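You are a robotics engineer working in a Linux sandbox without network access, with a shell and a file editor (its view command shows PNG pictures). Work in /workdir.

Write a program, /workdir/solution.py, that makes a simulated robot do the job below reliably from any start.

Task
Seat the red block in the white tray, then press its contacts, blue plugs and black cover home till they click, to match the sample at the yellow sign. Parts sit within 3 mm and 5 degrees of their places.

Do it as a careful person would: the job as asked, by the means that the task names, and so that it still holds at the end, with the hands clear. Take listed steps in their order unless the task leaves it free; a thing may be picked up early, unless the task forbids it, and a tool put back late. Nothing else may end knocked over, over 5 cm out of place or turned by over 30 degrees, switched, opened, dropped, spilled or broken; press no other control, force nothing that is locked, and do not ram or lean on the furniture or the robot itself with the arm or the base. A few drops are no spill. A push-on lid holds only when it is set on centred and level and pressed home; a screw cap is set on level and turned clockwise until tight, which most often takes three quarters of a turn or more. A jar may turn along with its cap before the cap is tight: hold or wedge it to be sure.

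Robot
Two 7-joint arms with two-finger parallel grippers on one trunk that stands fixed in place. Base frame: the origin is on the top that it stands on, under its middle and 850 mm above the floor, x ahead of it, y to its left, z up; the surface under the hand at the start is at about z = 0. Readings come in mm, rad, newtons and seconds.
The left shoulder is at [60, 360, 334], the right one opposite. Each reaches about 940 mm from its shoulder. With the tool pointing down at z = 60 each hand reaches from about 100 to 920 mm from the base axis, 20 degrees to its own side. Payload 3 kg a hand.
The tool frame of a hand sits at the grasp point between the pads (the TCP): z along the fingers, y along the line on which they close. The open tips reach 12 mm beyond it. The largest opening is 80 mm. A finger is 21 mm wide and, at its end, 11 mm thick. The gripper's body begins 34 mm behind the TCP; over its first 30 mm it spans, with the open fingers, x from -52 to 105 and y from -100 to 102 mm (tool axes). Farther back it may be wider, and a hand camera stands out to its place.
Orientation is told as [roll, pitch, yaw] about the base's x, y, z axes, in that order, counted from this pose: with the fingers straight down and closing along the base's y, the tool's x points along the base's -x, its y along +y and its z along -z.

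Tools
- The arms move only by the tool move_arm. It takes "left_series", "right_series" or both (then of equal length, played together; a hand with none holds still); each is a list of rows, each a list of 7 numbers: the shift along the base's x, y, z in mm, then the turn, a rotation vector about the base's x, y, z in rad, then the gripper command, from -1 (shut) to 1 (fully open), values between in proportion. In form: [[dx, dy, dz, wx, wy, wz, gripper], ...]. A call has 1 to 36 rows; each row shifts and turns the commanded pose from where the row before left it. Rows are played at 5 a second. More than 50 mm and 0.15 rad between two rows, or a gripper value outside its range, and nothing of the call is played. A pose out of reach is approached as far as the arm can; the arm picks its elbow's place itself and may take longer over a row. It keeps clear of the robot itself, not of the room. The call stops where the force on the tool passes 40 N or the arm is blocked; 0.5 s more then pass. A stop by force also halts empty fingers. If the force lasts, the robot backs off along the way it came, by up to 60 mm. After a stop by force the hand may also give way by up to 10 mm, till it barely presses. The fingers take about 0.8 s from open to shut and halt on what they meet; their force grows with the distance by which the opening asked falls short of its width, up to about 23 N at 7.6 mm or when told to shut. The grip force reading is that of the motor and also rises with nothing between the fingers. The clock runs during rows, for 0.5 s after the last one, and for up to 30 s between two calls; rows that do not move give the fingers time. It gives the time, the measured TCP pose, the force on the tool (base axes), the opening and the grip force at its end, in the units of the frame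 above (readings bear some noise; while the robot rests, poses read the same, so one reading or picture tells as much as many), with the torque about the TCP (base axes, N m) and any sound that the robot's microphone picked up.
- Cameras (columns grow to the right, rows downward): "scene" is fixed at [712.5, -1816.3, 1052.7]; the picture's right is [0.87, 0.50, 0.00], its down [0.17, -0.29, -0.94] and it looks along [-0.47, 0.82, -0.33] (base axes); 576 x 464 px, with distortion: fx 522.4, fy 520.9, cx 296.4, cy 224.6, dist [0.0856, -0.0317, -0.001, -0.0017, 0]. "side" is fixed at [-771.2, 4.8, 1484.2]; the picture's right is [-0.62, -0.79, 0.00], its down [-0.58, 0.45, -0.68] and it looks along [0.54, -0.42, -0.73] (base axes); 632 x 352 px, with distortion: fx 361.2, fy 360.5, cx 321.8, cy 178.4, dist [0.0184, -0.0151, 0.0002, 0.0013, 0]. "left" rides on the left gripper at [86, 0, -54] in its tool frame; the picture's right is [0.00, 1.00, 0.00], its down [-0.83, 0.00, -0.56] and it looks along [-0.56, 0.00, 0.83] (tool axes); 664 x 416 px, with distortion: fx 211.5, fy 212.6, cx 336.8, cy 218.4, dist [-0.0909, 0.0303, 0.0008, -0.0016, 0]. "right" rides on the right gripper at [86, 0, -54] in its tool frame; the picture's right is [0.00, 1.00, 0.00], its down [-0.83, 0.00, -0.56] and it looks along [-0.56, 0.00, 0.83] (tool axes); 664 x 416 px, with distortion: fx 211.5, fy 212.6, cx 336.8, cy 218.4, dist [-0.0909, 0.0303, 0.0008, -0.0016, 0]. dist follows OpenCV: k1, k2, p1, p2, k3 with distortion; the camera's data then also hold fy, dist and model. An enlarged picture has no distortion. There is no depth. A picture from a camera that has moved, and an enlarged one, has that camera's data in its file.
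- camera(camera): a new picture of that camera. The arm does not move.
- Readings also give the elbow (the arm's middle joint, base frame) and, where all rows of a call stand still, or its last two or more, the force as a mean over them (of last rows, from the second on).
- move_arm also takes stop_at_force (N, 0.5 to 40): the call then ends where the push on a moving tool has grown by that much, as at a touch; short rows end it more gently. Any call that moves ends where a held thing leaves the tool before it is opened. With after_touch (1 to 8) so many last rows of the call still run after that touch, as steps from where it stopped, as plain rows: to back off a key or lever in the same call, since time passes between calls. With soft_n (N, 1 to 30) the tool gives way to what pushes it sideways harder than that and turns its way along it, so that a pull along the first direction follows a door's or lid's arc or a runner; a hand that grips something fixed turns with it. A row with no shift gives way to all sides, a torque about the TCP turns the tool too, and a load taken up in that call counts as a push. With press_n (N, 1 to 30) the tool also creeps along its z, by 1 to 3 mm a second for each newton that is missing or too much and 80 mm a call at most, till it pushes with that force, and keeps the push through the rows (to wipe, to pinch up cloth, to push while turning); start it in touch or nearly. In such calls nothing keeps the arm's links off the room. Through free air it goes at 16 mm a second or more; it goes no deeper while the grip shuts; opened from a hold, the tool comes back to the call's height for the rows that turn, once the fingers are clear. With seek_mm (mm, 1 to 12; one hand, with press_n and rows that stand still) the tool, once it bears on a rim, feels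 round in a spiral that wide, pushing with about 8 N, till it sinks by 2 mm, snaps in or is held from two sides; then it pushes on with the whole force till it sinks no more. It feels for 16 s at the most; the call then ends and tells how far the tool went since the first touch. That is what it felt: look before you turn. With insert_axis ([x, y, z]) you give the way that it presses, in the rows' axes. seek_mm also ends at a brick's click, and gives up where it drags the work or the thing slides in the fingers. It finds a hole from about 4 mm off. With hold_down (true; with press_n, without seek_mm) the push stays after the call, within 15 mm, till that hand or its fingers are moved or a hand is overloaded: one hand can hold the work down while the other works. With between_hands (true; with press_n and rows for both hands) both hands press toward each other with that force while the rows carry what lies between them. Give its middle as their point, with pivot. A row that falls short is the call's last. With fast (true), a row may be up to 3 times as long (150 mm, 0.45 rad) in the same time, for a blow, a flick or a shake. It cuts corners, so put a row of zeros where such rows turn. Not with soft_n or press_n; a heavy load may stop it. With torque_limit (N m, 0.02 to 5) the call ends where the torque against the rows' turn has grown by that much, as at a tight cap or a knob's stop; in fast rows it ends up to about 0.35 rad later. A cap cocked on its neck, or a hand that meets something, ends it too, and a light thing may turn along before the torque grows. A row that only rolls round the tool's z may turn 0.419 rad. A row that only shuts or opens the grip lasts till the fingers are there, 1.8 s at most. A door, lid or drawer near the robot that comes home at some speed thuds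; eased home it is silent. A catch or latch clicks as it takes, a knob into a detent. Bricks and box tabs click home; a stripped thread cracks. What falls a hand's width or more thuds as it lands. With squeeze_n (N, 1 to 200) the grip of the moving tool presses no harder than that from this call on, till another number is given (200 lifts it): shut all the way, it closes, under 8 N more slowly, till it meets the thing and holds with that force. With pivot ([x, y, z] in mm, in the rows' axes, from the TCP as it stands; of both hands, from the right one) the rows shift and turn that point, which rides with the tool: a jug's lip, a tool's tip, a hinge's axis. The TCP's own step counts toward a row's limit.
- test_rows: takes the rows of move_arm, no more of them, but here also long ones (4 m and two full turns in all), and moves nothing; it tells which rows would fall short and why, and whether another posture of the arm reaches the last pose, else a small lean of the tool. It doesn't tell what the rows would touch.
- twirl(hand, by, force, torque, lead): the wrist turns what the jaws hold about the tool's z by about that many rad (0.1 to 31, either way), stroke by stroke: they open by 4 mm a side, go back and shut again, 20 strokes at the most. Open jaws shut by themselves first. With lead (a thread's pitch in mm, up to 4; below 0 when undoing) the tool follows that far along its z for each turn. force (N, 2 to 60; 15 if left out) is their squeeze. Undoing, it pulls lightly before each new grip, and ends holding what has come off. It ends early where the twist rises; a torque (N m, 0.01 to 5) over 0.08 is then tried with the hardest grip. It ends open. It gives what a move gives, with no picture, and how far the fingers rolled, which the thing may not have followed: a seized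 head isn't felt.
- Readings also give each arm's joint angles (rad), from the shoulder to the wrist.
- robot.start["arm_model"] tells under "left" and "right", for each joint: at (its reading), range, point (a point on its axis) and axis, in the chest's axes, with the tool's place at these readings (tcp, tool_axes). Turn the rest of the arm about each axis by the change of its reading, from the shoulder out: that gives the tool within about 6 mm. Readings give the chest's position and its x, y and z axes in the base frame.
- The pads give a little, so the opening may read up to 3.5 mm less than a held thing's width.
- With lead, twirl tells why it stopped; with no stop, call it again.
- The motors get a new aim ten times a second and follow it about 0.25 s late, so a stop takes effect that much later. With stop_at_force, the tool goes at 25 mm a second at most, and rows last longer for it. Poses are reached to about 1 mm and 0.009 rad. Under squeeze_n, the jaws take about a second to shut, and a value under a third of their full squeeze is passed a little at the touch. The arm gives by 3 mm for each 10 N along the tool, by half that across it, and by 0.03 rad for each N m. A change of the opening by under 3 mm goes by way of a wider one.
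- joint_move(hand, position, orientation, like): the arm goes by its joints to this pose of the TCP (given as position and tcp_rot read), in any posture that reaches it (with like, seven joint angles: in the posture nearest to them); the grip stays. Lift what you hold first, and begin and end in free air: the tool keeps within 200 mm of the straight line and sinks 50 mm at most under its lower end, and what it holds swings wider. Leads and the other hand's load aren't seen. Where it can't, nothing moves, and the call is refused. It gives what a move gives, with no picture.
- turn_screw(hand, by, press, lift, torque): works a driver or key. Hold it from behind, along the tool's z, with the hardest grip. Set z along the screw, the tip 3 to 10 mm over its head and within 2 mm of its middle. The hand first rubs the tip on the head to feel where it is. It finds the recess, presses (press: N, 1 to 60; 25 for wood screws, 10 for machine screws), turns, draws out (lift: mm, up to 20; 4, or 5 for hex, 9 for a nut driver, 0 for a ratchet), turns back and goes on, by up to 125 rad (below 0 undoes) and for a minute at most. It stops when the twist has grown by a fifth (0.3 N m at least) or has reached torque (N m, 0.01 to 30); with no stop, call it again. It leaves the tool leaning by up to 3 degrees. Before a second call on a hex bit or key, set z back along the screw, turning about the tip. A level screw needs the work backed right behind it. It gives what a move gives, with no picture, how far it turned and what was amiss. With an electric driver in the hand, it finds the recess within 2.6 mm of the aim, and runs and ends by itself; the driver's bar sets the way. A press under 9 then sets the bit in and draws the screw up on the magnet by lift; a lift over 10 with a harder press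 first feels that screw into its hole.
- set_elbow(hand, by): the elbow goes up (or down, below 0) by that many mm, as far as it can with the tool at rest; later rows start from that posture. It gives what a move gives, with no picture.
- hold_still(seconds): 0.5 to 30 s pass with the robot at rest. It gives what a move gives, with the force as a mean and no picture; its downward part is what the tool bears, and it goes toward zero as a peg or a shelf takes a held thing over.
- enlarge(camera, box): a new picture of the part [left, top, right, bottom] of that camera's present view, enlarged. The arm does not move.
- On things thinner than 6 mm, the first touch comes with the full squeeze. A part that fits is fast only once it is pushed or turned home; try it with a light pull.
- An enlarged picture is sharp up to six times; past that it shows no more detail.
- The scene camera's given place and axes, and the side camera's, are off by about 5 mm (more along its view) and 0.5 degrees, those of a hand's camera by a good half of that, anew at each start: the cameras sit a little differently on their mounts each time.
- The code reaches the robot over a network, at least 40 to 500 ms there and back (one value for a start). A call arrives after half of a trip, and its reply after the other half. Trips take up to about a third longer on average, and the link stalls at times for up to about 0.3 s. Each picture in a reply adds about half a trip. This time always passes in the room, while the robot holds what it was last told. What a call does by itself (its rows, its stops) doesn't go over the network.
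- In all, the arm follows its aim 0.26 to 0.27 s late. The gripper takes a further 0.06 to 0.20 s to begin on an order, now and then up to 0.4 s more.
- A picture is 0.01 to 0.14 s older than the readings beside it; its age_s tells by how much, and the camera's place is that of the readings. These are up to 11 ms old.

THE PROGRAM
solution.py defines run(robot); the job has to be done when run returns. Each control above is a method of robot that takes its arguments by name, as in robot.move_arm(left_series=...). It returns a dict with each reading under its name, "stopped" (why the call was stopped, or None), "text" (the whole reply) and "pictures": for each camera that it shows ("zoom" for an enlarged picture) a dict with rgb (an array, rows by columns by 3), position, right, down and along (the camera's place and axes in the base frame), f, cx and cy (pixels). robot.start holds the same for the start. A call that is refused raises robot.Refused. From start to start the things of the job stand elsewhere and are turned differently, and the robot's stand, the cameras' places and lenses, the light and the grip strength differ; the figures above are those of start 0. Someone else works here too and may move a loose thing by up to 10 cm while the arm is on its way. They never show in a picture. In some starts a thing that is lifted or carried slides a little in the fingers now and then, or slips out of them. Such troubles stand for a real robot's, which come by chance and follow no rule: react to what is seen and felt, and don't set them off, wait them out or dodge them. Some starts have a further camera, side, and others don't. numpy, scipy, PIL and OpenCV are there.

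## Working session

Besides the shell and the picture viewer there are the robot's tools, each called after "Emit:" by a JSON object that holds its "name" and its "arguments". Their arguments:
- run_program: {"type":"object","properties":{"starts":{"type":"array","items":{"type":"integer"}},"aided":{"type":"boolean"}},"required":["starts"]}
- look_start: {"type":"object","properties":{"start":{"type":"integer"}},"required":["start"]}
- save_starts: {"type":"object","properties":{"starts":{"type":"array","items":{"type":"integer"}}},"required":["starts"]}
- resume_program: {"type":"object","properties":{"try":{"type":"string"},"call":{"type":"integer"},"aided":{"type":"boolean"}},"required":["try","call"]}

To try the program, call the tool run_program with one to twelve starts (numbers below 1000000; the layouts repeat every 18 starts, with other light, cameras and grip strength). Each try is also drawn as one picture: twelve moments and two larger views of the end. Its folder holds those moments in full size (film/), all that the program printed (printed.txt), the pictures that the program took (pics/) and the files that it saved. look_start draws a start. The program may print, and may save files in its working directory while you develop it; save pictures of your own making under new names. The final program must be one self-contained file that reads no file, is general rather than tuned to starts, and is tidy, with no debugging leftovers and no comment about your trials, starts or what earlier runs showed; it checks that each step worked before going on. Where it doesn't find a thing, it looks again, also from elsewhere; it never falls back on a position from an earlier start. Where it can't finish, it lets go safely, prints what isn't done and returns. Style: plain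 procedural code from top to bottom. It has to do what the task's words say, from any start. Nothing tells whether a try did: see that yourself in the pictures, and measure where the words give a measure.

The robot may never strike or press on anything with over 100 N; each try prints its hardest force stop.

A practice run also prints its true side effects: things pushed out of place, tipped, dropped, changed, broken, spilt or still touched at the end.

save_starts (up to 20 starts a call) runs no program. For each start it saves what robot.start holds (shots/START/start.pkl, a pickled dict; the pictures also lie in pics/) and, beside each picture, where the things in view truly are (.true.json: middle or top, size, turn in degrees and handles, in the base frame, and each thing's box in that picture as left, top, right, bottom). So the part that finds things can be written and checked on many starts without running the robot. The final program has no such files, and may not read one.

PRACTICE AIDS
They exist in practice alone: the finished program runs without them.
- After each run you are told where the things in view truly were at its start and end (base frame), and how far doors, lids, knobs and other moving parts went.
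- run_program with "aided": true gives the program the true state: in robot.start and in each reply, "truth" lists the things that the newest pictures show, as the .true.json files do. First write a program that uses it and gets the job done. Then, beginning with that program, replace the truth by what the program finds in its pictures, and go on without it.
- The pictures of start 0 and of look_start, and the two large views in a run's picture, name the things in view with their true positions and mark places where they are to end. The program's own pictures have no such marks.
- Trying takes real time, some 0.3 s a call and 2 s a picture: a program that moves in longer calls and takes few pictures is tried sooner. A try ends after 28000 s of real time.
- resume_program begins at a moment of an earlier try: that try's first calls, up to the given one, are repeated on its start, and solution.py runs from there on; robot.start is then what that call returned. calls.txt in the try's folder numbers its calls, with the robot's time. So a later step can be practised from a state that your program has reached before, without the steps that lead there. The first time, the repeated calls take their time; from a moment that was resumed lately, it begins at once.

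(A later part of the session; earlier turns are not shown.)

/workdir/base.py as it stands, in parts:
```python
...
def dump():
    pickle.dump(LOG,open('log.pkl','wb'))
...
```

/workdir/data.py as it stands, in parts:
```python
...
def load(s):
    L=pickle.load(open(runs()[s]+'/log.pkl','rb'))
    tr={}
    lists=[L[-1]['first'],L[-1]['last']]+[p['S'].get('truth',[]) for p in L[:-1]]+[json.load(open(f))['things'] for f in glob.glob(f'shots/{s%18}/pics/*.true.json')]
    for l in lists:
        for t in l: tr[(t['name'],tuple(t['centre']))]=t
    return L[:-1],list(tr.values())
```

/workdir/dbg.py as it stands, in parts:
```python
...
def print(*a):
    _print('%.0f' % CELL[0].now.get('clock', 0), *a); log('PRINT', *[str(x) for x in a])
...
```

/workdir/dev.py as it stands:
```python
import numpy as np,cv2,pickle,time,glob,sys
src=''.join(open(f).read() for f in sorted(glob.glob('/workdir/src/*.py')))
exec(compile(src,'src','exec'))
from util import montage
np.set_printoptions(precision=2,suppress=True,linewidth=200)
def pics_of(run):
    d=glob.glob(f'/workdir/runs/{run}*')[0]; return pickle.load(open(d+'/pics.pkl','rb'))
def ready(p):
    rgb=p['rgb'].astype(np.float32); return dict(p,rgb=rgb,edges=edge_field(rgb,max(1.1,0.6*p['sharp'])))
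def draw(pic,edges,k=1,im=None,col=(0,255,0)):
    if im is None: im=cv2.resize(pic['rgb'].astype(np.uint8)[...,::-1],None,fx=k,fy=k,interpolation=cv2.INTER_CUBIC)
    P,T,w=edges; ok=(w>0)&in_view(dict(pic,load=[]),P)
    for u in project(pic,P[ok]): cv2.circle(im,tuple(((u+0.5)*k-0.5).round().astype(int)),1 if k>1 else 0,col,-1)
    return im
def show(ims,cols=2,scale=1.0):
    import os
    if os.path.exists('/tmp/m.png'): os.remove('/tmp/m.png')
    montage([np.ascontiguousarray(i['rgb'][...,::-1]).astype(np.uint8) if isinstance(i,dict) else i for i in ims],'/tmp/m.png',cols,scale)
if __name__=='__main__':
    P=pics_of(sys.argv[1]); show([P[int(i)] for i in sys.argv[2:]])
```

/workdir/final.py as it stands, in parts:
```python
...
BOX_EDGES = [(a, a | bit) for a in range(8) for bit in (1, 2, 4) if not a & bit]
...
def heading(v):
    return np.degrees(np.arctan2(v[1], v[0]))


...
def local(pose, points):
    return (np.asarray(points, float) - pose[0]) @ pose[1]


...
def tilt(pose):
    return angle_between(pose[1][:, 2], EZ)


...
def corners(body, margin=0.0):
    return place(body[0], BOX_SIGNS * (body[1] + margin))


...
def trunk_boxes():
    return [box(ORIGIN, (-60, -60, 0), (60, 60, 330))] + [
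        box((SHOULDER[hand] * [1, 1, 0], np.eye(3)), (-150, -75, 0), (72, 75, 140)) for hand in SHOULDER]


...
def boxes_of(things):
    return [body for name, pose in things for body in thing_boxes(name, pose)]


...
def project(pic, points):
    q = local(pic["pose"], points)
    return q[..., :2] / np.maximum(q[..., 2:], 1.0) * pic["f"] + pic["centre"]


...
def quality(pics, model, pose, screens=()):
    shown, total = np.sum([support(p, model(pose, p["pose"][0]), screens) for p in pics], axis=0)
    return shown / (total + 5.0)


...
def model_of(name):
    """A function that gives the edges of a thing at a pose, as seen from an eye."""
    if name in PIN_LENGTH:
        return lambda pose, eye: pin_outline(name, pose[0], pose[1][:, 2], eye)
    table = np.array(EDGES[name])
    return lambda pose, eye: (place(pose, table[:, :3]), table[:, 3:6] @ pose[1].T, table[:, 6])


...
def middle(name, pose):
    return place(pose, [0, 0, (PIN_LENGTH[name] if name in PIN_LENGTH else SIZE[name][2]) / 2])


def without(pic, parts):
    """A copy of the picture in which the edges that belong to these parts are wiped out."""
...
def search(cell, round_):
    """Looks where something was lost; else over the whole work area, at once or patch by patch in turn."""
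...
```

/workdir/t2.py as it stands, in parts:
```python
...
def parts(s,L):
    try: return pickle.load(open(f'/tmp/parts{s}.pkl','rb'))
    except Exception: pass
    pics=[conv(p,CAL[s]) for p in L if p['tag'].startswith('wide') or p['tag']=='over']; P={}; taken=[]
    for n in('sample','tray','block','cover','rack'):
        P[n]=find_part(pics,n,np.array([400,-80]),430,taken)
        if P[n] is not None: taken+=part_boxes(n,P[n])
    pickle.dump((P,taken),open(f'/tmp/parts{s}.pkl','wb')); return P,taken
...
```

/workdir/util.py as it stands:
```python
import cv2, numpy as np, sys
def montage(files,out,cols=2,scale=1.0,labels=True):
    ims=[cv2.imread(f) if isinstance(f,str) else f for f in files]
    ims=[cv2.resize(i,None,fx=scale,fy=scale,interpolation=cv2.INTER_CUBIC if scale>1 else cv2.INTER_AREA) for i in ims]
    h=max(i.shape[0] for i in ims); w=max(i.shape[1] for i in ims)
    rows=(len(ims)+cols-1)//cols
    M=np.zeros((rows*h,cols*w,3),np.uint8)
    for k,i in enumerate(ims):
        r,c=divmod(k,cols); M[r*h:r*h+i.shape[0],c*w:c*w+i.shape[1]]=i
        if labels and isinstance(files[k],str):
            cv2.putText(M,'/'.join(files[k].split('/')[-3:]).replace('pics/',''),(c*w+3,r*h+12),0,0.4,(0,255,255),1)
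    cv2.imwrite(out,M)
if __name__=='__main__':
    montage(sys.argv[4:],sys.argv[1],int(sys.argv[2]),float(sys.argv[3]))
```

```bash
cd /workdir; cat > ctx.py <<'EOF'
import sys,glob
d=glob.glob(f'/workdir/runs/{sys.argv[1]}')[0]; t0,t1=float(sys.argv[2]),float(sys.argv[3]); w=int(sys.argv[4]) if len(sys.argv)>4 else 230
for l in open(d+'/trace.txt'):
    if t0<=float(l[:7].split()[0])<=t1 and ' photo ' not in l: print(l.rstrip()[:w].replace('  ',' '))
EOF
python3 ctx.py 015_start0 245 310; echo; python3 ctx.py 015_start2 420 478
```

```text
 246.7  play r 7 16.0 <433.3 76.8 54.0|18.2 -0.1 0.1> err [0. 0.9 5.8] F [-2.  0.6 12.7] w 7.40 e-71 [ 264. -231. 552.] ['heard: snap']
 246.7 lower -0.64
 248.1  play r 1 <433.0 76.6 53.9|18.3 -0.1 0.1> err [-0.3 -0.2 -0.1] F [-1. -0.4 -0.5] w 13.00 e-72 [ 264. -232. 553.]
 248.9  play r 1 <432.9 75.8 88.5|18.3 -0.2 0.1> err [-0.3 -0.9 -5.5] F [ 0.4 0.1 -0.1] w 13.00 e-68 [ 250. -243. 576.]
 248.9 == seat_pin 7 gold real 674 cpu 99
 252.2  play r 4 <285.9 48.3 141.6|35.6 0.2 -0.2> err [-0.7 1. -0.5] F [-0.8 -0.1 -0.3] w 13.00 e-32 [ 144. -275. 640.]
 255.8  play r 13 <305.3 130.3 141.7|126.0 0.2 -0.2> err [ 0.6 0.3 -0.4] F [ 0. -0.6 0.3] w 13.00 e-108 [ 233. -256. 591.]
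 255.8 find_pins [pic38,pic39] g[254.4 97.8 20.9  0.4]:0.76 b[197.  89.1  5.1 97.8]:0.33 s[234.4 125.9  4.1 93.8]:0.26 b[221.5 86.2 20.7  2.9]:0.23 s[250.2 87.2 22.1  3.7]:0.16
 264.8  play r 12 <256.4 98.6 66.4|-165.6 -0.8 -0.3> err [2. 0.5 3.5] F [ 4.5 4.5 10.8] w 21.90 e-165 [ 282. -261. 556.]
 264.8 elbow -164.81 [ 281.6 -261.2 555.8]
 266.3 grasp gold <254.4 97.7 -0.1|0.0 -0.0 -0.4> [right,<254.4 97.9 33.9|-165.0 -0.0 0.0>] 22
 267.5  play r 5 4.0 <257.5 98.2 64.7|-165.9 -1.2 -0.2> err [ 3.2 0.5 30.8] F [-0.1 0.3 -0.2] w 21.90 e-69 [ 199. -211. 588.] ['stopped in row 1 (right hand): the force on the tool changed by as muc']
 267.5 PRINT gold pin 8: the fingers touched something on their way down
 267.5 == seat_pin 7 gold real 711 cpu 107
 267.5 == search_patch [254.4 97.7 -0.1] real 711 cpu 107
 267.5  noway r <181.1 221.5 212.2|55.7 18.0 0.0> strain 0.53
 272.8  play r 21 <400.2 80.5 210.3|55.3 20.1 -0.1> err [-0. -0.1 0.4] F [0.6 0. 0.3] w 21.90 e-16 [ 188. -220. 600.]
 274.5  play r 4 <268.4 99.8 230.0|55.7 5.1 -0.3> err [ 1.3 -0.6 1. ] F [-0.3 0.6 0.3] w 21.90 e-6 [ 106. -274. 645.]
 276.2  play r 4 <311.7 198.6 200.1|55.8 33.1 0.3> err [-0.4 0.  2.3] F [0.1 0.6 0.4] w 21.90 e-34 [ 200. -133. 515.]
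 276.2 find_pins [pic41,pic42,pic43] b[254.3  1.6 18.7  0.7]:0.78 b[207.1 87.1 18.5  0.9]:0.77 g[254.5 97.7 20.2  0.6]:0.74 s[347.7 88.2  4.9 93.3]:0.58 s[363.8 123.  8.4 89.8]:0.51 s[214.2 94.2  3.8 89.6]:0.18 
 287.0  play r 5 <302.4 61.3 140.9|57.1 0.2 -0.0> err [-0.4 -1.1 -0.7] F [-0.2 0. -0.1] w 21.90 e-13 [ 136. -254. 632.]
 291.1  play r 12 <289.1 147.2 140.9|146.7 0.1 0.0> err [-0.8 1.1 -0.7] F [ 0.3 0.2 -0.4] w 21.90 e-47 [ 174. -221. 608.]
 291.1 find_pins [pic44,pic45] g[254.5 97.8 20.9  0.3]:0.80 s[239.4 127.7  5.9 93.8]:0.24 b[197.1 86.5  6.2 96.8]:0.23 b[221.9 87.5 20.  2.5]:0.17 s[236.4 116.  21.8  1.8]:0.18
 297.4  play r 6 <256.5 97.9 82.1|120.1 -0.1 -0.1> err [ 2. -0.1 19.2] F [ 0.5 -1.5 0.4] w 21.90 e-44 [ 171. -212. 604.] ['stops so far: 1, the hardest at 40 N', 'stopped in row 6 (right hand): the force on the tool passed it
 297.4 PRINT gold pin 8: the arm was stopped on its way
 297.4 == seat_pin 7 gold real 766 cpu 120
 299.6  play r 4 <307.3 126.5 142.1|120.1 0.0 0.0> err [-0.5 1.3 -0.2] F [ 0.1 -0.2 -0.2] w 21.90 e-37 [ 171. -224. 611.] ['stops so far: 1, the hardest at 40 N']
 301.3  play r 3 <204.0 65.3 142.8|120.1 0.0 -0.2> err [-0.2 0.7 0.5] F [ 0.2 -0.1 0.6] w 21.90 e-11 [ 104. -265. 644.] ['stops so far: 1, the hardest at 40 N']
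 301.3 find_pins [pic46,pic47] g[254.2 98.1 20.5  0.6]:0.78 s[238.3 126.7  5.1 91.3]:0.28 s[229.3 115.7 21.3  2.8]:0.22 b[220.6 85.8 19.7  1.4]:0.24 b[198.1 89.2  5.9 95.9]:0.13 s[254.3 87.8 20.2  0.3]:0.20
 307.1  play r 4 <254.3 98.6 82.5|120.2 -0.1 -0.1> err [ 0.1 0.2 20. ] F [ 0.8 -0.1 0.8] w 21.90 e-44 [ 171. -212. 604.] ['stops so far: 2, the hardest at 40 N', 'stopped in row 4 (right hand): the force on the tool passed it
 307.1 PRINT gold pin 8: the arm was stopped on its way
 307.1 == seat_pin 7 gold real 783 cpu 125
 307.1 == survey real 783 cpu 125
 310.0  play r 11 <285.5 79.3 326.0|55.5 8.1 0.2> err [-0.4 0.2 1.2] F [ 0.7 0.5 -0.2] w 21.90 e9 [ 78. -305. 655.] ['stops so far: 2, the hardest at 40 N']

 420.1  play r 6 16.0 <462.7 7.2 56.2|170.7 -0.1 0.0> err [-0.1 0.2 8.3] F [ 0.6 -0.5 1.4] w 6.60 e-124 [ 299. -310. 551.] ['heard: snap', 'stopped in row 6 (right hand): the force on the tool changed by as muc']
 420.1 lower 1.90
 421.4  play r 1 <462.5 5.9 56.3|170.7 -0.1 0.0> err [-0.2 -1.3 0.1] F [ 0.3 -1.5 -0.1] w 12.60 e-124 [ 300. -310. 552.]
 422.6  play r 1 <461.9 5.6 96.3|170.7 0.0 -0.1> err [-0.7 -1.1 0.1] F [ 0.1 -0.1 -0.7] w 12.60 e-117 [ 279. -318. 570.]
 422.6 == seat_pin 4 blue real 913 cpu 116
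 426.8  play r 7 <211.0 23.2 140.7|-157.6 0.3 0.4> err [-0.2 0.5 0.6] F [-0.1 -0.3 0.5] w 12.60 e-73 [ 156. -318. 643.]
 431.2  play r 12 <130.9 51.3 140.4|112.4 0.1 0.2> err [0.3 0.5 0.3] F [ 0.2 -0.2 -0.2] w 12.60 e-12 [ 85. -283. 651.]
 431.2 find_pins [pic48,pic49] b[183.7 77.  18.2  0.9]:0.78 s[196.6 126.4  4.4 96.5]:0.35 s[231.5 121.1  6.2 91.1]:0.33 b[195.2 75.9 19.9  2.6]:0.22 b[181.8 65.7 19.1  0.5]:0.13
 442.5  play r 4 <185.7 77.9 90.8|104.8 -0.5 -0.2> err [ 2.  0.3 28.8] F [ 0.5 0.7 -0.6] w 21.70 e-110 [ 206. -252. 607.] ['stops so far: 1, the hardest at 40 N', 'stopped in row 4 (right hand): the force on the tool passed i
 442.5 PRINT blue pin 5: the arm was stopped on its way
 442.5 == seat_pin 4 blue real 946 cpu 125
 446.0  play r 4 <126.4 58.4 139.2|104.8 0.1 0.4> err [-0.  0.4 -0.1] F [-0.6 -0.3 -0.2] w 21.70 e-45 [ 118. -284. 645.] ['stops so far: 1, the hardest at 40 N']
 450.0  play r 9 <294.7 166.2 139.5|105.4 0.3 0.3> err [0.3 1. 0.2] F [ 0.3 -0.4 -0.3] w 21.70 e-119 [ 245. -237. 577.] ['stops so far: 1, the hardest at 40 N']
 450.0 find_pins [pic50,pic51] b[183.9 77.3 19.1  0.5]:0.73 s[231.3 121.9  6.8 94. ]:0.25 b[194.4 77.9 21.8  1.1]:0.20 b[179.8 66.5 19.3  4.4]:0.16 s[222.3 109.4 21.5  2.1]:0.21
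 458.9  play r 9 <185.2 78.3 91.5|104.7 -0.1 -0.1> err [ 1.1 1.3 28.9] F [ 0.6 -0.9 0.8] w 21.70 e-101 [ 197. -248. 610.] ['stops so far: 2, the hardest at 76 N', 'stopped in row 9 (right hand): the force on the tool passed i
 458.9 PRINT blue pin 5: the arm was stopped on its way
 458.9 == seat_pin 4 blue real 973 cpu 132
 461.7  play r 4 <126.7 58.4 139.5|104.7 0.3 0.3> err [ 0.2 -0.1 -0.7] F [0.6 1. 0.3] w 21.70 e-30 [ 104. -280. 646.] ['stops so far: 2, the hardest at 76 N']
 466.1  play r 9 <294.4 164.4 138.9|104.7 0.5 0.4> err [-0.5 -0.6 -1.3] F [-0.1 0.1 -0.6] w 21.70 e-112 [ 239. -235. 577.] ['stops so far: 2, the hardest at 76 N']
 466.1 find_pins [pic52,pic53] b[184.2 77.2 18.7  0.6]:0.69 s[231.3 122.9  4.3 95.1]:0.29 b[194.8 77.9 21.1  1.7]:0.20 b[172.5 77.4  6.3 89.5]:0.10 b[179.9 66.2 19.1  4. ]:0.16 s[221.4 108.9 20.7  1.7]:0.17
 476.5  play r 9 <185.7 78.4 91.1|105.1 0.2 -0.2> err [ 1.3 1.5 28.9] F [0.4 1. 0.1] w 21.70 e-93 [ 189. -248. 610.] ['stops so far: 3, the hardest at 76 N', 'stopped in row 9 (right hand): the force on the tool passed its li
 476.5 PRINT blue pin 5: the arm was stopped on its way
 476.5 == seat_pin 4 blue real 1004 cpu 139
 476.5 == survey real 1004 cpu 139
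```

```bash
cd /workdir; cat > t8.py <<'EOF'
from dev import *
ims=[]
def wire(p,bodies,im):
    for b in bodies:
        c=corners(b)
        if local(p['pose'],c)[:,2].min()<20: continue
        uv=project(p,c).round().astype(int)
        for a,k in BOX_EDGES: cv2.line(im,uv[a].tolist(),uv[k].tolist(),(0,255,0),1)
    return im
for run,ids in (('015_start0',(9,10,43,46)),('015_start2',(9,48))):
    P=pics_of(run)
    for i in ids:
        p=P[i]; im=np.ascontiguousarray(p['rgb'][...,::-1]); parts=P[i+1]['state']['parts']
        ims.append(wire(p,boxes_of(parts.items()),im))
    print(parts['sample'][0],heading(parts['sample'][1][:,0]))
show(ims,3,0.9)
EOF
python3 t8.py
```

```text
[198.69 190.85   1.07] 134.96463809777663
[198.82 190.34   0.68] 134.69306913589634
```

View /tmp/m.png

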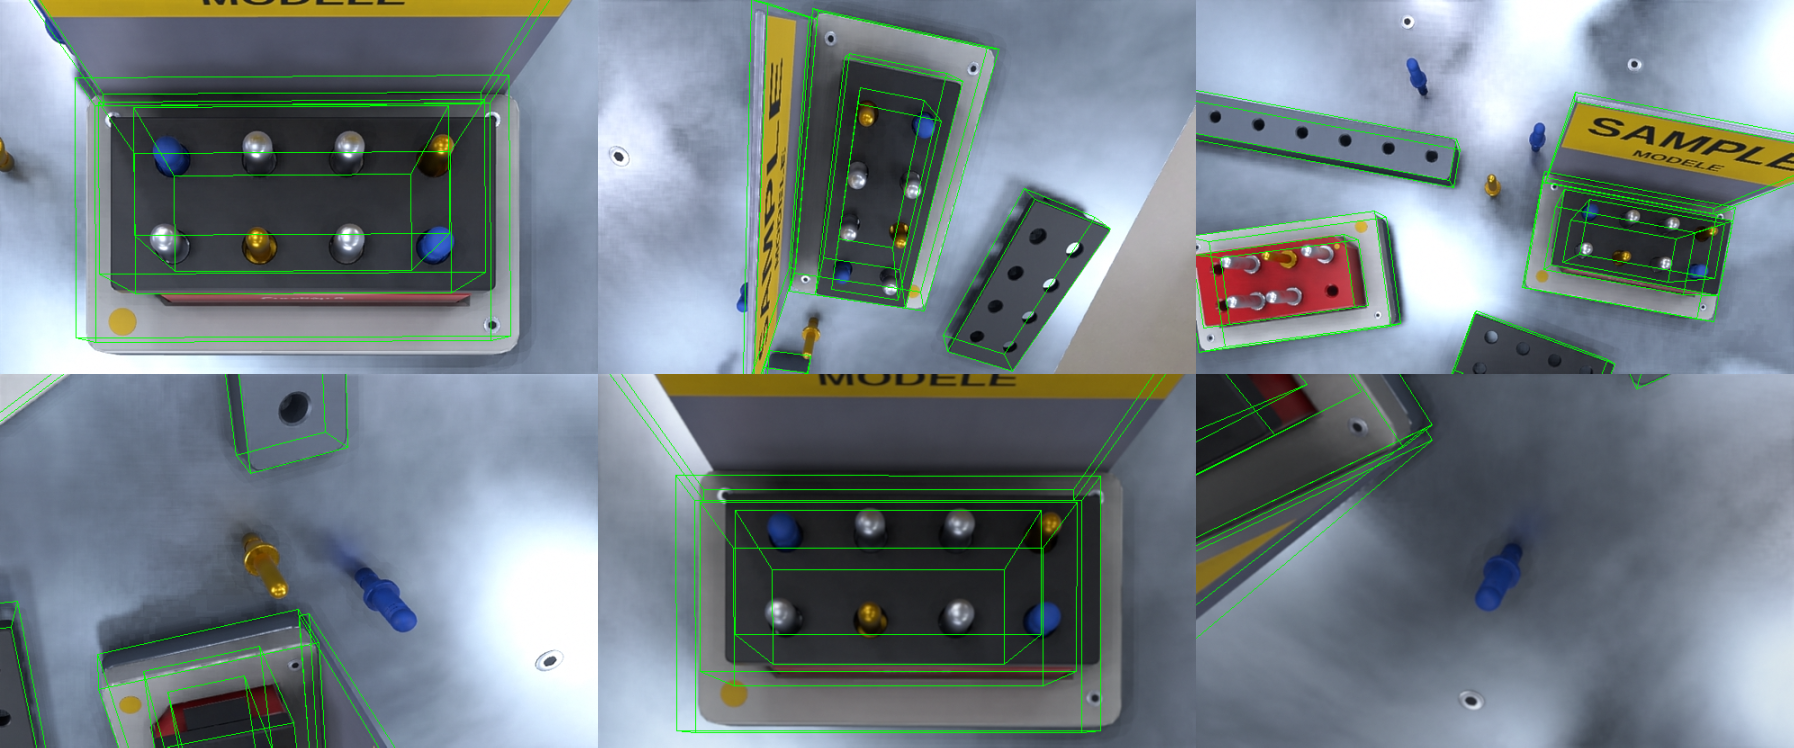

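```bash
cd /workdir; python3 ctx.py 015_start12 520 570 200| cut -c1-220; echo;  python3 ctx.py 015_start13 520 550 200 | tail -16
```

```text
 522.4  play r 6 4.0 <335.7 161.3 16.6|-167.2 -0.1 -0.2> err [-1.5 1.  0.7] F [-0.4 0.3 0.3] w 68.00 e-120 [ 285. -192. 505.]
 524.3  play r 1 <336.4 161.0 16.5|-167.2 -0.1 -0.2> err [-0.2 0.3 0.3] F [ 0.2 -0.3 0.3] w 49.70 e-120 [ 285. -192. 505.]
 524.3 closed <1.3 0.0 17.0|180.0 -0.2 0.0> 49.70
 527.5  play r 11 <431.9 67.6 114.7|139.2 -0.1 -0.3> err [-0.7 0.1 0.7] F [ 0.8 -0.1 -1.1] w 49.70 e-77 [ 247. -263. 586.]
 527.5 base pic69 <467.0 37.1 15.0|138.4 0.0 -0.0> 0.87
 529.6  play r 4 <465.3 37.6 96.8|138.2 -0.1 0.0> err [-0.8 -0.3 1.8] F [-0.2 0.2 -1.3] w 49.70 e-78 [ 261. -271. 578.]
 529.6 held <-0.3 -0.3 16.9|-179.9 -0.1 0.3>
 531.0  play r 2 5.0 <466.8 36.3 85.4|138.2 0.1 -0.5> err [-0.2 -0.3 0.5] F [ 0.2 0. -0.1] w 49.70 e-76 [ 264. -267. 572.]
 531.0 lower 0.48
 534.4  play r 13 4.0 <466.2 36.9 54.3|138.7 0.1 -0.5> err [-0.8 0.3 -0.6] F [ 0. -0.1 -0.6] w 49.70 e-80 [ 279. -258. 553.]
 534.4 lower -0.62
 535.5  play r 1 <466.6 36.7 54.5|138.7 -0.1 0.0> err [-0.1 -0. -0.2] F [ 0.2 0.7 -0.2] w 58.80 e-81 [ 281. -257. 552.]
 536.3  play r 1 <465.0 36.5 90.3|138.6 -0.1 -0.2> err [-1.6 -0.2 0.7] F [0. 0.3 0.2] w 58.80 e-78 [ 264. -268. 574.]
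 538.0  play r 1 <465.7 38.0 86.2|138.1 -0.1 -0.1> err [-1.3 0.9 1.2] F [-0.2 -0.5 0.2] w 37.70 e-77 [ 265. -267. 572.]
 541.3  play r 13 30.0 <468.0 38.0 62.0|138.6 0.0 0.0> err [ 1.  0.9 14. ] F [-0.2 -0.5 1.9] w 37.70 e-79 [ 275. -261. 558.] ['heard: snap', 'stopped in row 13 (right hand): the force on the tool 
 541.3 lower 2.02
 542.2  play r 1 <467.2 38.5 97.9|138.6 0.0 -0.1> err [-0.8 0.5 0.9] F [-0.1 -0.1 -0.5] w 37.70 e-77 [ 261. -271. 572.]
 543.7  play r 3 <443.9 56.2 85.7|138.2 0.0 -0.1> err [-0.7 -0.8 0.7] F [ 0.8 -0.4 0.3] w 37.70 e-80 [ 260. -262. 570.]
 547.1  play r 13 30.0 <445.4 56.4 62.0|138.1 0.0 0.0> err [ 0.8 -0.6 14. ] F [-0.1 0.  1.9] w 37.70 e-84 [ 276. -250. 557.] ['stopped in row 13 (right hand): the force on the tool changed by as m
 547.1 lower 2.02
 548.1  play r 1 <443.3 55.9 96.4|138.1 0.0 0.0> err [-2.1 -0.5 -0.6] F [ 0.4 0.1 -0.8] w 37.70 e-75 [ 251. -263. 577.]
 549.8  play r 4 <491.1 18.4 85.0|138.3 0.1 -0.1> err [1.7 1.2 0. ] F [-0.4 0.5 -0.8] w 37.70 e-76 [ 271. -276. 568.]
 553.3  play r 13 30.0 <489.3 17.7 62.2|138.3 0.1 0.0> err [-0.1 0.5 14.2] F [-0.5 -0.8 1.6] w 37.70 e-80 [ 283. -271. 556.] ['stopped in row 13 (right hand): the force on the tool changed by as m
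 553.3 lower 2.22
 554.2  play r 1 <490.2 17.1 96.1|138.3 0.1 -0.1> err [ 0.9 -0.6 -1.1] F [-0.4 0.8 -0.3] w 37.70 e-78 [ 269. -280. 572.]
 556.2  play r 3 <434.2 -12.2 171.9|141.4 0.1 -0.1> err [1.7 0.4 0.8] F [ 0.6 -0.3 0.9] w 37.70 e-39 [ 178. -304. 632.]
 558.0  play r 3 <509.3 80.4 170.4|141.3 0.0 0.3> err [ 1.8 -0.8 -0.7] F [ 0.1 0.5 -0.3] w 37.70 e-78 [ 264. -268. 574.]
 558.0 best_part [pic71,pic72] cover <467.3 37.3 29.3|-41.9 -0.2 -0.1> 0.86
 563.6  play r 22 <347.1 -580.1 400.4|7.8 -0.1 -0.1> err [-2.9 -0.1 0.4] F [-0.7 0.  0.8] w 37.70 e8 [ -29. -281. 636.]
 563.6 PRINT Done.

 531.9  play l 13 30.0 <451.4 44.0 62.2|-38.2 0.1 0.0> err [ 0.7 -0.5 14.6] F [0. 0.1 1.4] w 37.90 e-125 [127. 145. 570.] ['heard: snap', 'stopped in row 13 (left hand): the force on the tool change
 531.9 lower 2.57
 532.9  play l 1 <451.2 43.3 96.4|-38.2 0.0 0.0> err [-0.2 -0.7 -0.8] F [ 0.4 -0.3 -0.4] w 37.60 e-119 [115. 163. 586.]
 534.6  play l 3 <473.2 25.0 84.0|-38.7 0.0 -0.1> err [-0.9 -0.8 -0.6] F [ 0.7 -0.3 -0.1] w 37.60 e-127 [128. 142. 567.]
 538.0  play l 13 30.0 <473.3 25.9 62.2|-38.7 0.0 0.0> err [-0.8 0.1 14.6] F [-0.8 0.3 0.5] w 37.60 e-132 [132. 132. 559.] ['stopped in row 13 (left hand): the force on the tool changed by as muc'
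 538.0 lower 2.57
 539.0  play l 1 <474.3 26.1 97.6|-38.7 -0.1 0.0> err [1. 0.2 0.4] F [-0.4 -0.3 -0.1] w 37.60 e-120 [128. 151. 577.]
 540.8  play l 4 <427.3 64.5 84.6|-38.7 0.0 0.0> err [ 0.1 1.3 -0. ] F [-0.3 1.3 0.9] w 37.60 e-111 [113. 175. 595.]
 544.1  play l 13 30.0 <427.6 64.0 62.2|-38.7 0.0 0.0> err [ 0.4 0.8 14.6] F [-1. -0.3 2.4] w 37.80 e-118 [122. 159. 586.] ['stopped in row 13 (left hand): the force on the tool changed by as muc'
 544.1 lower 2.57
 545.0  play l 1 <427.1 63.3 96.7|-38.7 -0.1 -0.1> err [-0.5 -0.7 -0.5] F [ 0.8 1.2 -0.9] w 37.80 e-103 [112. 186. 602.]
 547.3  play l 3 <486.9 95.1 169.4|-38.8 0.0 -0.1> err [ 1.8 0.9 -0.3] F [ 0.8 -0.4 0. ] w 37.80 e-83 [120. 226. 628.]
 549.4  play l 3 <410.6 -1.1 168.6|-38.5 0.0 0.1> err [ 0.5 -1.6 -1.1] F [-0.3 -0.2 0.6] w 37.80 e-77 [ 90. 219. 626.]
 549.4 best_part [pic73,pic74] cover <451.1 44.6 30.0|141.5 0.1 -0.3> 0.87
 549.4 PRINT cover: it does not sit flat on the block
 549.4 == seat_cover real 1214 cpu 171
```

```bash
cd /workdir; grep -A12 "inject\|== seat_block" runs/015_start2/trace.txt | grep "inject\|feel\|lower\|snap" | cut -c1-290 | head -50; python3 ctx.py 015_start2 95 120 | grep "feel\|lower\|held\|closed"
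```

```text
 170.5  inject (4, 0)
 173.4  lower -0.16
 175.4  lower 8.44
 187.1  feel ['the right tool went since the first touch: [-3.4, 4.9, -12.2]', 'stopped in row 2 (right hand): it sank and bears again, or is held from two sides; the commanded pose is now the measured one']
 188.9  lower 6.64
 220.0  inject (0, 4)
 223.0  lower 0.37
 225.2  lower 6.77
 232.7   play r 2  <432.1 47.3 57.2|110.5 -1.2 -0.1> err [  2.7   1.1 -16. ] F [-0.6  0.   0.9] w 5.20 e-84 [ 268. -257.  560.] ['the right tool went since the first touch: [2.6, 0.9, -16.2]', 'heard: snap', 'stopped in row 2 (right hand): it sank and bears again, or is held fro']
 232.7  feel ['the right tool went since the first touch: [2.6, 0.9, -16.2]', 'heard: snap', 'stopped in row 2 (right hand): it sank and bears again, or is held from two sides; the commanded pose is now the measured one']
 256.7  inject (-3, 3)
 259.7  lower -0.22
 261.6  lower 6.28
 268.6   play r 2  <446.5 28.1 55.6|125.2 -0.2 0.3> err [  4.3   0.3 -16. ] F [-0.7 -0.8  1.6] w 6.70 e-92 [ 278. -272.  563.] ['the right tool went since the first touch: [3.9, 0.1, -15.9]', 'heard: snap', 'stopped in row 2 (right hand): it sank and bears again, or is held fro']
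 268.6  feel ['the right tool went since the first touch: [3.9, 0.1, -15.9]', 'heard: snap', 'stopped in row 2 (right hand): it sank and bears again, or is held from two sides; the commanded pose is now the measured one']
 294.9  inject (2, 0)
 297.9  lower -0.54
 300.5  lower -0.34
 302.7   play r 7 16.0 <452.6 61.7 56.7|35.8 0.3 0.1> err [0.8 0.7 8.9] F [0.3 0.5 0.7] w 6.90 e-66 [ 264. -237.  553.] ['heard: snap', 'stopped in row 7 (right hand): the force on the tool changed by as muc']
 302.7  lower 2.46
 328.4  inject (0, -3)
 331.4  lower 0.25
 333.4  lower 7.95
 343.5  feel ['the right tool went since the first touch: [-4.7, 3.7, -10.5]', 'stopped in row 2 (right hand): it sank and bears again, or is held from two sides; the commanded pose is now the measured one']
 345.3  lower 7.55
 374.8  inject (0, 0)
 377.9  lower 0.88
 380.7  lower -1.82
 382.9   play r 6 16.0 <482.6 22.0 57.4|125.8 0.0 0.1> err [-0.3  0.1  8.4] F [-0.6 -0.5  0.7] w 5.00 e-112 [ 301. -293.  546.] ['heard: snap', 'stopped in row 6 (right hand): the force on the tool changed by as muc']
 382.9  lower 1.98
 412.3  inject (0, 0)
 415.2  lower -0.70
 417.7  lower -1.90
 420.1   play r 6 16.0 <462.7 7.2 56.2|170.7 -0.1 0.0> err [-0.1  0.2  8.3] F [ 0.6 -0.5  1.4] w 6.60 e-124 [ 299. -310.  551.] ['heard: snap', 'stopped in row 6 (right hand): the force on the tool changed by as muc']
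 420.1  lower 1.90
 112.8 closed <24.1 -0.0 22.9|-180.0 -0.1 -0.0> 49.70
 119.3 held <23.2 -0.5 22.9|-179.7 0.1 0.0>
```

```bash
cd /workdir; python3 ctx.py 015_start2 119 136 200| grep "feel\|lower\|held\|closed\|best"; echo; python3 ctx.py 015_start4 70 126 190; echo; python3 ctx.py 015_start1 232 300 250
```

```text
 119.3 held <23.2 -0.5 22.9|-179.7 0.1 0.0>
 122.6 lower -0.29
 125.3 lower 0.61
 133.1 best_part [pic16,pic17] block <449.7 44.2 14.7|-54.5 -0.1 -0.2> 0.79

 92.5  play r 12 <368.1 95.1 171.5|0.6 34.0 0.1> err [-2.5 1.1 0.7] F [-0.4 -0.1 -0.6] w 79.60 e-101 [ 253. -256. 576.]
 92.5  noway r <279.1 83.0 202.5|-79.5 0.0 0.0> strain 1.11
 95.9  play r 12 <279.4 101.6 201.7|80.5 0.1 0.1> err [ 1. -1.2 -0.8] F [-0.2 0.6 0. ] w 79.60 e-29 [ 132. -275. 643.]
 95.9 find_part [pic11,pic12] sample <275.7 94.9 0.7|89.9 -0.0 0.0> 0.76
 95.9 pattern [silver,gold,silver,blue,blue,silver,silver,gold]
 95.9 == seat_block real 370 cpu 63
 103.4  play r 20 <398.1 -581.2 146.3|-0.9 0.0 -0.2> err [-0.9 -2.4 -0.1] F [-0.5 -0.3 0.5] w 79.60 e2 [ 112. -392. 654.]
 106.2  play r 6 <477.2 -505.0 145.1|43.8 0.1 0.0> err [ 1.1 -2.1 -1.3] F [-0.6 0.8 -0.6] w 79.60 e-1 [ 148. -392. 647.]
 106.2 best_part [pic13,pic14] block <346.8 -447.4 -0.3|76.9 0.0 -0.0> 0.85
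 106.2 find_pins [pic13,pic14] s[ 370.1 -463.5  1.7  94.3]:0.40 s[ 335.5 -495.7  6.7  90.7]:0.38 s[ 329.7 -501.  20.5  1.7]:0.27 s[ 398.2 -386.1  21.1  2.7]:0.23 s[ 398.8 -399.
 114.6  play r 7 <350.5 -435.4 61.9|76.7 0.0 -0.1> err [ 0.9 0.3 -0.1] F [-0.8 1. -0.1] w 67.90 e-5 [ 159. -391. 644.]
 114.6 grasp block <346.8 -447.4 -0.3|76.9 0.0 -0.0> [right,<349.6 -435.7 22.2|76.9 0.0 -0.0>] 68
 117.2  play r 5 4.0 <350.3 -435.6 21.6|76.8 0.0 -0.1> err [ 0.5 0.3 -0.6] F [-0.7 -0.4 0.7] w 67.90 e-7 [ 216. -408. 618.]
 118.7  play r 1 <350.2 -435.5 21.7|76.8 0.0 -0.1> err [ 0.2 0.3 -0.3] F [ 0.6 -0.5 0.2] w 49.80 e-7 [ 216. -408. 618.]
 118.7 closed <12.5 0.0 21.6|-0.0 0.2 0.0> 49.80
 118.7  noway r <294.4 -220.4 105.7|167.2 -0.2 0.0> strain 1.08
 118.7 == put_down right real 421 cpu 71
 121.0  play r 7 <349.6 -435.1 36.1|77.0 -0.4 -0.1> err [-0.3 0.5 -0.6] F [-1.2 0.5 -2. ] w 49.80 e-18 [ 190. -413. 628.]
 123.1  play r 6 3.5 <349.5 -435.3 22.3|77.0 -0.3 0.0> err [-0.3 0.1 2.2] F [ 0.1 1.4 -1.1] w 49.80 e-12 [ 213. -412. 615.] ['stopped in row 6 (right hand): the force on the tool change
 124.1  play r 1 <349.4 -435.3 22.0|77.0 -0.3 0.0> err [-0.1 0. -0.3] F [ 0.  0.5 -0.7] w 61.80 e-12 [ 214. -412. 618.]
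 124.1 PRINT block: its seat is out of reach with this grip
 124.1 == seat_block real 430 cpu 71
 124.1 == search_patch [ 346.7 -447.4  0.6] real 430 cpu 71

 235.0  play r 20 <482.3 -18.6 113.4|24.6 0.2 0.1> err [-1. -1.1 1.1] F [-0.2 -0.3 0.2] w 6.90 e-22 [ 215. -263. 603.]
 235.0 base pic33 <492.2 -0.0 14.5|114.5 -0.0 0.0> 0.78
 237.6  play r 5 4.0 <485.0 -16.6 78.2|24.1 0.1 0.1> err [-0.2 0.3 -0.2] F [ 0.4 0.5 -0.5] w 6.90 e-26 [ 238. -250. 587.]
 237.6 lower -0.16
 239.9  play r 8 7.0 <485.3 -17.1 63.5|24.5 0.2 -0.1> err [ 0.1 -0.2 0.9] F [ 0.5 -3.3 3. ] w 6.90 e-25 [ 244. -244. 576.]
 239.9 lower -1.86
 241.9  play r 6 16.0 <486.0 -16.6 57.1|24.6 0.1 0.0> err [0.8 0.3 9.1] F [ 1.5 -2.7 0.9] w 6.90 e-25 [ 246. -242. 575.] ['heard: snap', 'stopped in row 6 (right hand): the force on the tool changed by as muc']
 241.9 lower 2.74
 243.6  play r 1 <485.4 -15.3 57.0|24.6 0.1 0.0> err [-0.6 1.3 -0.1] F [-0.3 -0.1 -0.7] w 12.60 e-26 [ 248. -241. 573.]
 244.5  play r 1 <483.6 -15.6 97.8|24.6 0.0 0.0> err [-2.2 0.5 0.7] F [1. 0.5 0.4] w 12.60 e-26 [ 226. -258. 594.]
 244.5 == seat_pin 6 silver real 647 cpu 92
 246.6  play r 3 <379.3 -47.6 128.4|22.2 -0.5 0.2> err [-3.2 -0.9 2.2] F [-0.8 0.  0.1] w 12.60 e-6 [ 144. -286. 642.]
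 248.4  play r 3 <427.5 -157.2 125.4|22.4 -0.2 0.4> err [-0.2 0.6 -0.8] F [ 0.3 0.8 -0.3] w 12.60 e-3 [ 148. -315. 644.]
 248.4 find_pins [pic34,pic35] s[393.4 -85.7  3.3 93.1]:0.35 s[458.6 -69.6  5.9 94.9]:0.28 s[ 415.8 -108.3  20.9  1.7]:0.13 s[ 430.7 -123.1  20.7  2.6]:0.13 s[ 435.1 -103.7  25.6  10.4]:0.11
 248.4 PRINT silver pin 7: there is no room to take it
 248.4 == seat_pin 6 silver real 659 cpu 97
 255.4  play r 2 <424.0 -138.0 125.1|33.1 0.2 -0.1> err [0.9 0.2 0.6] F [-0.4 0.3 0.8] w 12.60 e-2 [ 147. -310. 645.]
 257.2  play r 3 <356.9 -35.3 121.6|32.8 0.2 -0.2> err [-1.  2.3 -2.9] F [ 0.1 -1.1 -0.2] w 12.60 e-12 [ 146. -284. 644.]
 257.2 find_pins [pic36,pic37] s[375.7 -67.3  2.9 95. ]:0.37 s[ 407.6 -100.8  5.8  88.2]:0.30 s[ 426.1 -125.6  19.3  6.6]:0.10
 264.0  play r 1 <345.4 -15.9 123.3|27.9 0.1 -0.1> err [ 1.  0.4 -0.7] F [ 0.6 -0.2 0.9] w 12.60 e-14 [ 146. -278. 638.]
 266.0  play r 3 <401.6 -123.2 125.0|27.9 0.1 0.1> err [ 0.8 -1.  1. ] F [-1.1 -0.6 -0.3] w 12.60 e-3 [ 139. -309. 646.]
 266.0 find_pins [pic38,pic39] s[340.4 -33.6  5.2 93.8]:0.35 s[375.9 -68.9  4.1 92.2]:0.30 s[400.4 -92.1 20.4  5.9]:0.13 s[ 413. -104.3  20.2  5.3]:0.11
 270.4  play r 2 <378.2 -80.2 125.5|42.7 0.2 -0.1> err [-0.2 0.3 -0.8] F [ 1. -0.2 1.2] w 12.60 e-6 [ 137. -300. 646.]
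 272.4  play r 3 <296.3 8.0 130.5|42.5 -0.2 0.0> err [-1. -0.  4.2] F [ 0. -0.7 -0.1] w 12.60 e-11 [ 124. -281. 645.]
 272.4 find_pins [pic40,pic41] s[340.9 -33.3  5.7 95. ]:0.45 s[304.6 -9.1  7.9 90.9]:0.39 s[380. -71.4 21.5  1.1]:0.14
 272.4 PRINT silver pin 7: there is no room to take it
 272.4 == seat_pin 6 silver real 712 cpu 109
 276.8  play r 1 <262.1 31.6 126.8|40.3 0.2 -0.2> err [-1.1 -2.6 -2.2] F [ 0.6 -0.5 -1.1] w 12.60 e-11 [ 120. -268. 642.]
 278.8  play r 3 <342.7 -56.4 126.1|40.5 0.1 0.2> err [ 1.9 1. -2.9] F [ 0.7 -0.2 0.4] w 12.60 e-4 [ 123. -298. 648.]
 278.8 find_pins [pic42,pic43] b[263.8  1.  18.9  0.6]:0.75 s[341. -33.4  6.1 93.6]:0.39 s[277.5 18.3  7.  88.5]:0.35 s[304.2 -9.3  8.5 91.3]:0.29 s[336.5 -27.1 21.3  1.7]:0.16 b[265.9 -10.5 20.  0.1]:0.14
 283.6  play r 2 <325.1 -18.7 125.8|53.7 -0.1 0.0> err [ 1.2 1.7 -2.3] F [0. 0.3 0.3] w 12.60 e-10 [ 134. -281. 643.]
 285.3  play r 3 <230.2 51.4 127.2|53.5 -0.3 -0.1> err [ 2.9 0.6 -0.9] F [-0.5 -0.3 -0.5] w 12.60 e-16 [ 117. -264. 640.]
 285.3 find_pins [pic44,pic45] b[263.5  0.5 19.  0.8]:0.74 s[279.  14.4  8.  91. ]:0.29 s[250.5 49.2 20.8  1.9]:0.15 s[280.1 59.2 25.5  2.9]:0.13 s[262.8 46.2 21.7  3.3]:0.17
 291.1  play r 6 <416.7 -98.7 137.1|14.8 0.1 0.4> err [ 1. -2.2 -4.7] F [ 0.4 -0.1 0.3] w 12.60 e-5 [ 146. -304. 648.]
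 292.9  play r 3 <446.2 -213.5 143.2|15.1 0.2 -0.1> err [-0.4 -1.  1.4] F [ 0.7 -0.2 0.3] w 12.60 e-1 [ 129. -335. 651.]
 292.9 find_pins [pic46,pic47] s[ 435.7 -153.6  21.3  0.9]:0.50 s[ 417.6 -108.7  2.5  91.7]:0.36 s[ 430.7 -122.7  19.1  1.8]:0.14 s[ 420.1 -168.3  21.3  0.3]:0.12
 299.2  play r 7 <436.0 -152.0 65.5|45.1 -0.1 -0.1> err [-0.  1.2 2.2] F [ 0.1 0.7 -0.1] w 21.90 e-16 [ 206. -297. 621.]
 299.2 grasp silver <435.5 -153.9 0.3|-0.0 0.6 -0.7> [right,<435.8 -153.6 34.3|45.0 0.0 -0.0>] 22
```

```bash
cd /workdir; cat > t10.py <<'EOF'
from dev import *
import re,json,pickle
rows=[]
for d in sorted(glob.glob('runs/015_start*')):
    run=d.split('/')[1]; P=pickle.load(open(d+'/pics.pkl','rb')); lines=open(d+'/trace.txt').read().split('\n')
    grasps=[]
    for l in lines:
        m=re.search(r' grasp (silver|gold|blue) <(\S+) (\S+) (\S+)\|',l)
        if m: grasps.append((float(l[:7]),np.array([float(m[2]),float(m[3])])))
    n=0
    for l in lines:
        if 'find_pins' not in l: continue
        t=float(l[:7].split()[0]); ids=[int(x) for x in re.findall(r'pic(\d+)',l.split(']')[0])]
        if ids[-1]+1>=len(P) or t>560: continue
        st=P[ids[-1]+1]['state']; parts=dict(P[ids[-1]]['state']['parts'],**st['parts'])
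        pics=[without(ready(P[i]),parts) for i in ids]; plain=[dict(p,edges=np.dstack([p['edges'][...,:2],np.ones_like(p['edges'][...,0])])) for p in pics]
        taken=boxes_of(parts.items())+trunk_boxes()
        seen=set(re.findall(r'[sgb]\[ *(\S+) +(\S+) ',l))
        for k,pose,q in st['pins']:
            c=middle(k,pose)
            if not any(abs(float(a)-c[0])<0.2 and abs(float(b)-c[1])<0.2 for a,b in seen): continue
            real=any(np.linalg.norm(g-c[:2])<(6 if tilt(pose)<45 else 23) and (tilt(pose)<45 or k=='gold') for tg,g in grasps if tg>t)
            rows.append((run,len(ids)>2,tilt(pose)>45,real,k,c.round(),quality(plain,model_of(k),pose,taken),quality(pics,model_of(k),pose,taken)))
pickle.dump(rows,open('/tmp/rows.pkl','wb'))
for wide in (1,0):
  for lying in (0,1):
    for real in (1,0):
        R=[r for r in rows if r[1]==wide and r[2]==lying and r[3]==real]
        for j in (6,7):
            v=sorted([r[j] for r in R],reverse=not real)
            print('wide' if wide else 'close','lying' if lying else 'up','real' if real else 'false','K%d'%(j-6),len(v),np.array(v[:22]))
EOF
python3 t10.py
```

```text
wide up real K0 59 [0.14 0.16 0.19 0.24 0.28 0.29 0.29 0.3  0.3  0.31 0.31 0.32 0.36 0.36 0.38 0.38 0.39 0.4  0.4  0.41 0.42 0.44]
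wide up real K1 59 [0.19 0.28 0.29 0.29 0.3  0.3  0.31 0.32 0.35 0.36 0.36 0.38 0.38 0.39 0.4  0.4  0.41 0.42 0.44 0.45 0.46 0.46]
wide up false K0 253 [0.78 0.77 0.76 0.75 0.75 0.75 0.74 0.74 0.73 0.73 0.72 0.72 0.72 0.71 0.71 0.7  0.7  0.7  0.7  0.69 0.68 0.68]
wide up false K1 253 [0.78 0.77 0.76 0.75 0.75 0.75 0.74 0.74 0.74 0.73 0.72 0.72 0.72 0.71 0.71 0.71 0.71 0.7  0.7  0.7  0.7  0.69]
wide lying real K0 1 [0.56]
wide lying real K1 1 [0.56]
wide lying false K0 186 [0.39 0.37 0.35 0.34 0.31 0.3  0.28 0.28 0.28 0.26 0.25 0.25 0.25 0.25 0.24 0.24 0.24 0.23 0.23 0.23 0.23 0.23]
wide lying false K1 186 [0.58 0.52 0.51 0.51 0.49 0.47 0.46 0.46 0.43 0.43 0.43 0.42 0.4  0.4  0.4  0.4  0.39 0.38 0.38 0.37 0.36 0.36]
close up real K0 14 [0.23 0.32 0.36 0.4  0.48 0.49 0.51 0.51 0.52 0.55 0.73 0.74 0.75 0.8 ]
close up real K1 14 [0.36 0.37 0.45 0.48 0.51 0.51 0.52 0.56 0.57 0.58 0.73 0.74 0.75 0.8 ]
close up false K0 18 [0.82 0.8  0.8  0.78 0.78 0.76 0.73 0.7  0.69 0.21 0.19 0.19 0.18 0.18 0.16 0.12 0.09 0.08]
close up false K1 18 [0.82 0.8  0.8  0.78 0.78 0.77 0.74 0.73 0.69 0.27 0.25 0.21 0.21 0.19 0.19 0.18 0.18 0.16]
close lying real K0 0 []
close lying real K1 0 []
close lying false K0 57 [0.43 0.37 0.36 0.35 0.35 0.35 0.35 0.34 0.34 0.34 0.33 0.33 0.31 0.31 0.3  0.3  0.3  0.29 0.29 0.28 0.28 0.28]
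close lying false K1 57 [0.54 0.51 0.5  0.5  0.5  0.46 0.46 0.46 0.46 0.45 0.45 0.43 0.41 0.41 0.4  0.4  0.4  0.39 0.39 0.39 0.38 0.38]
```

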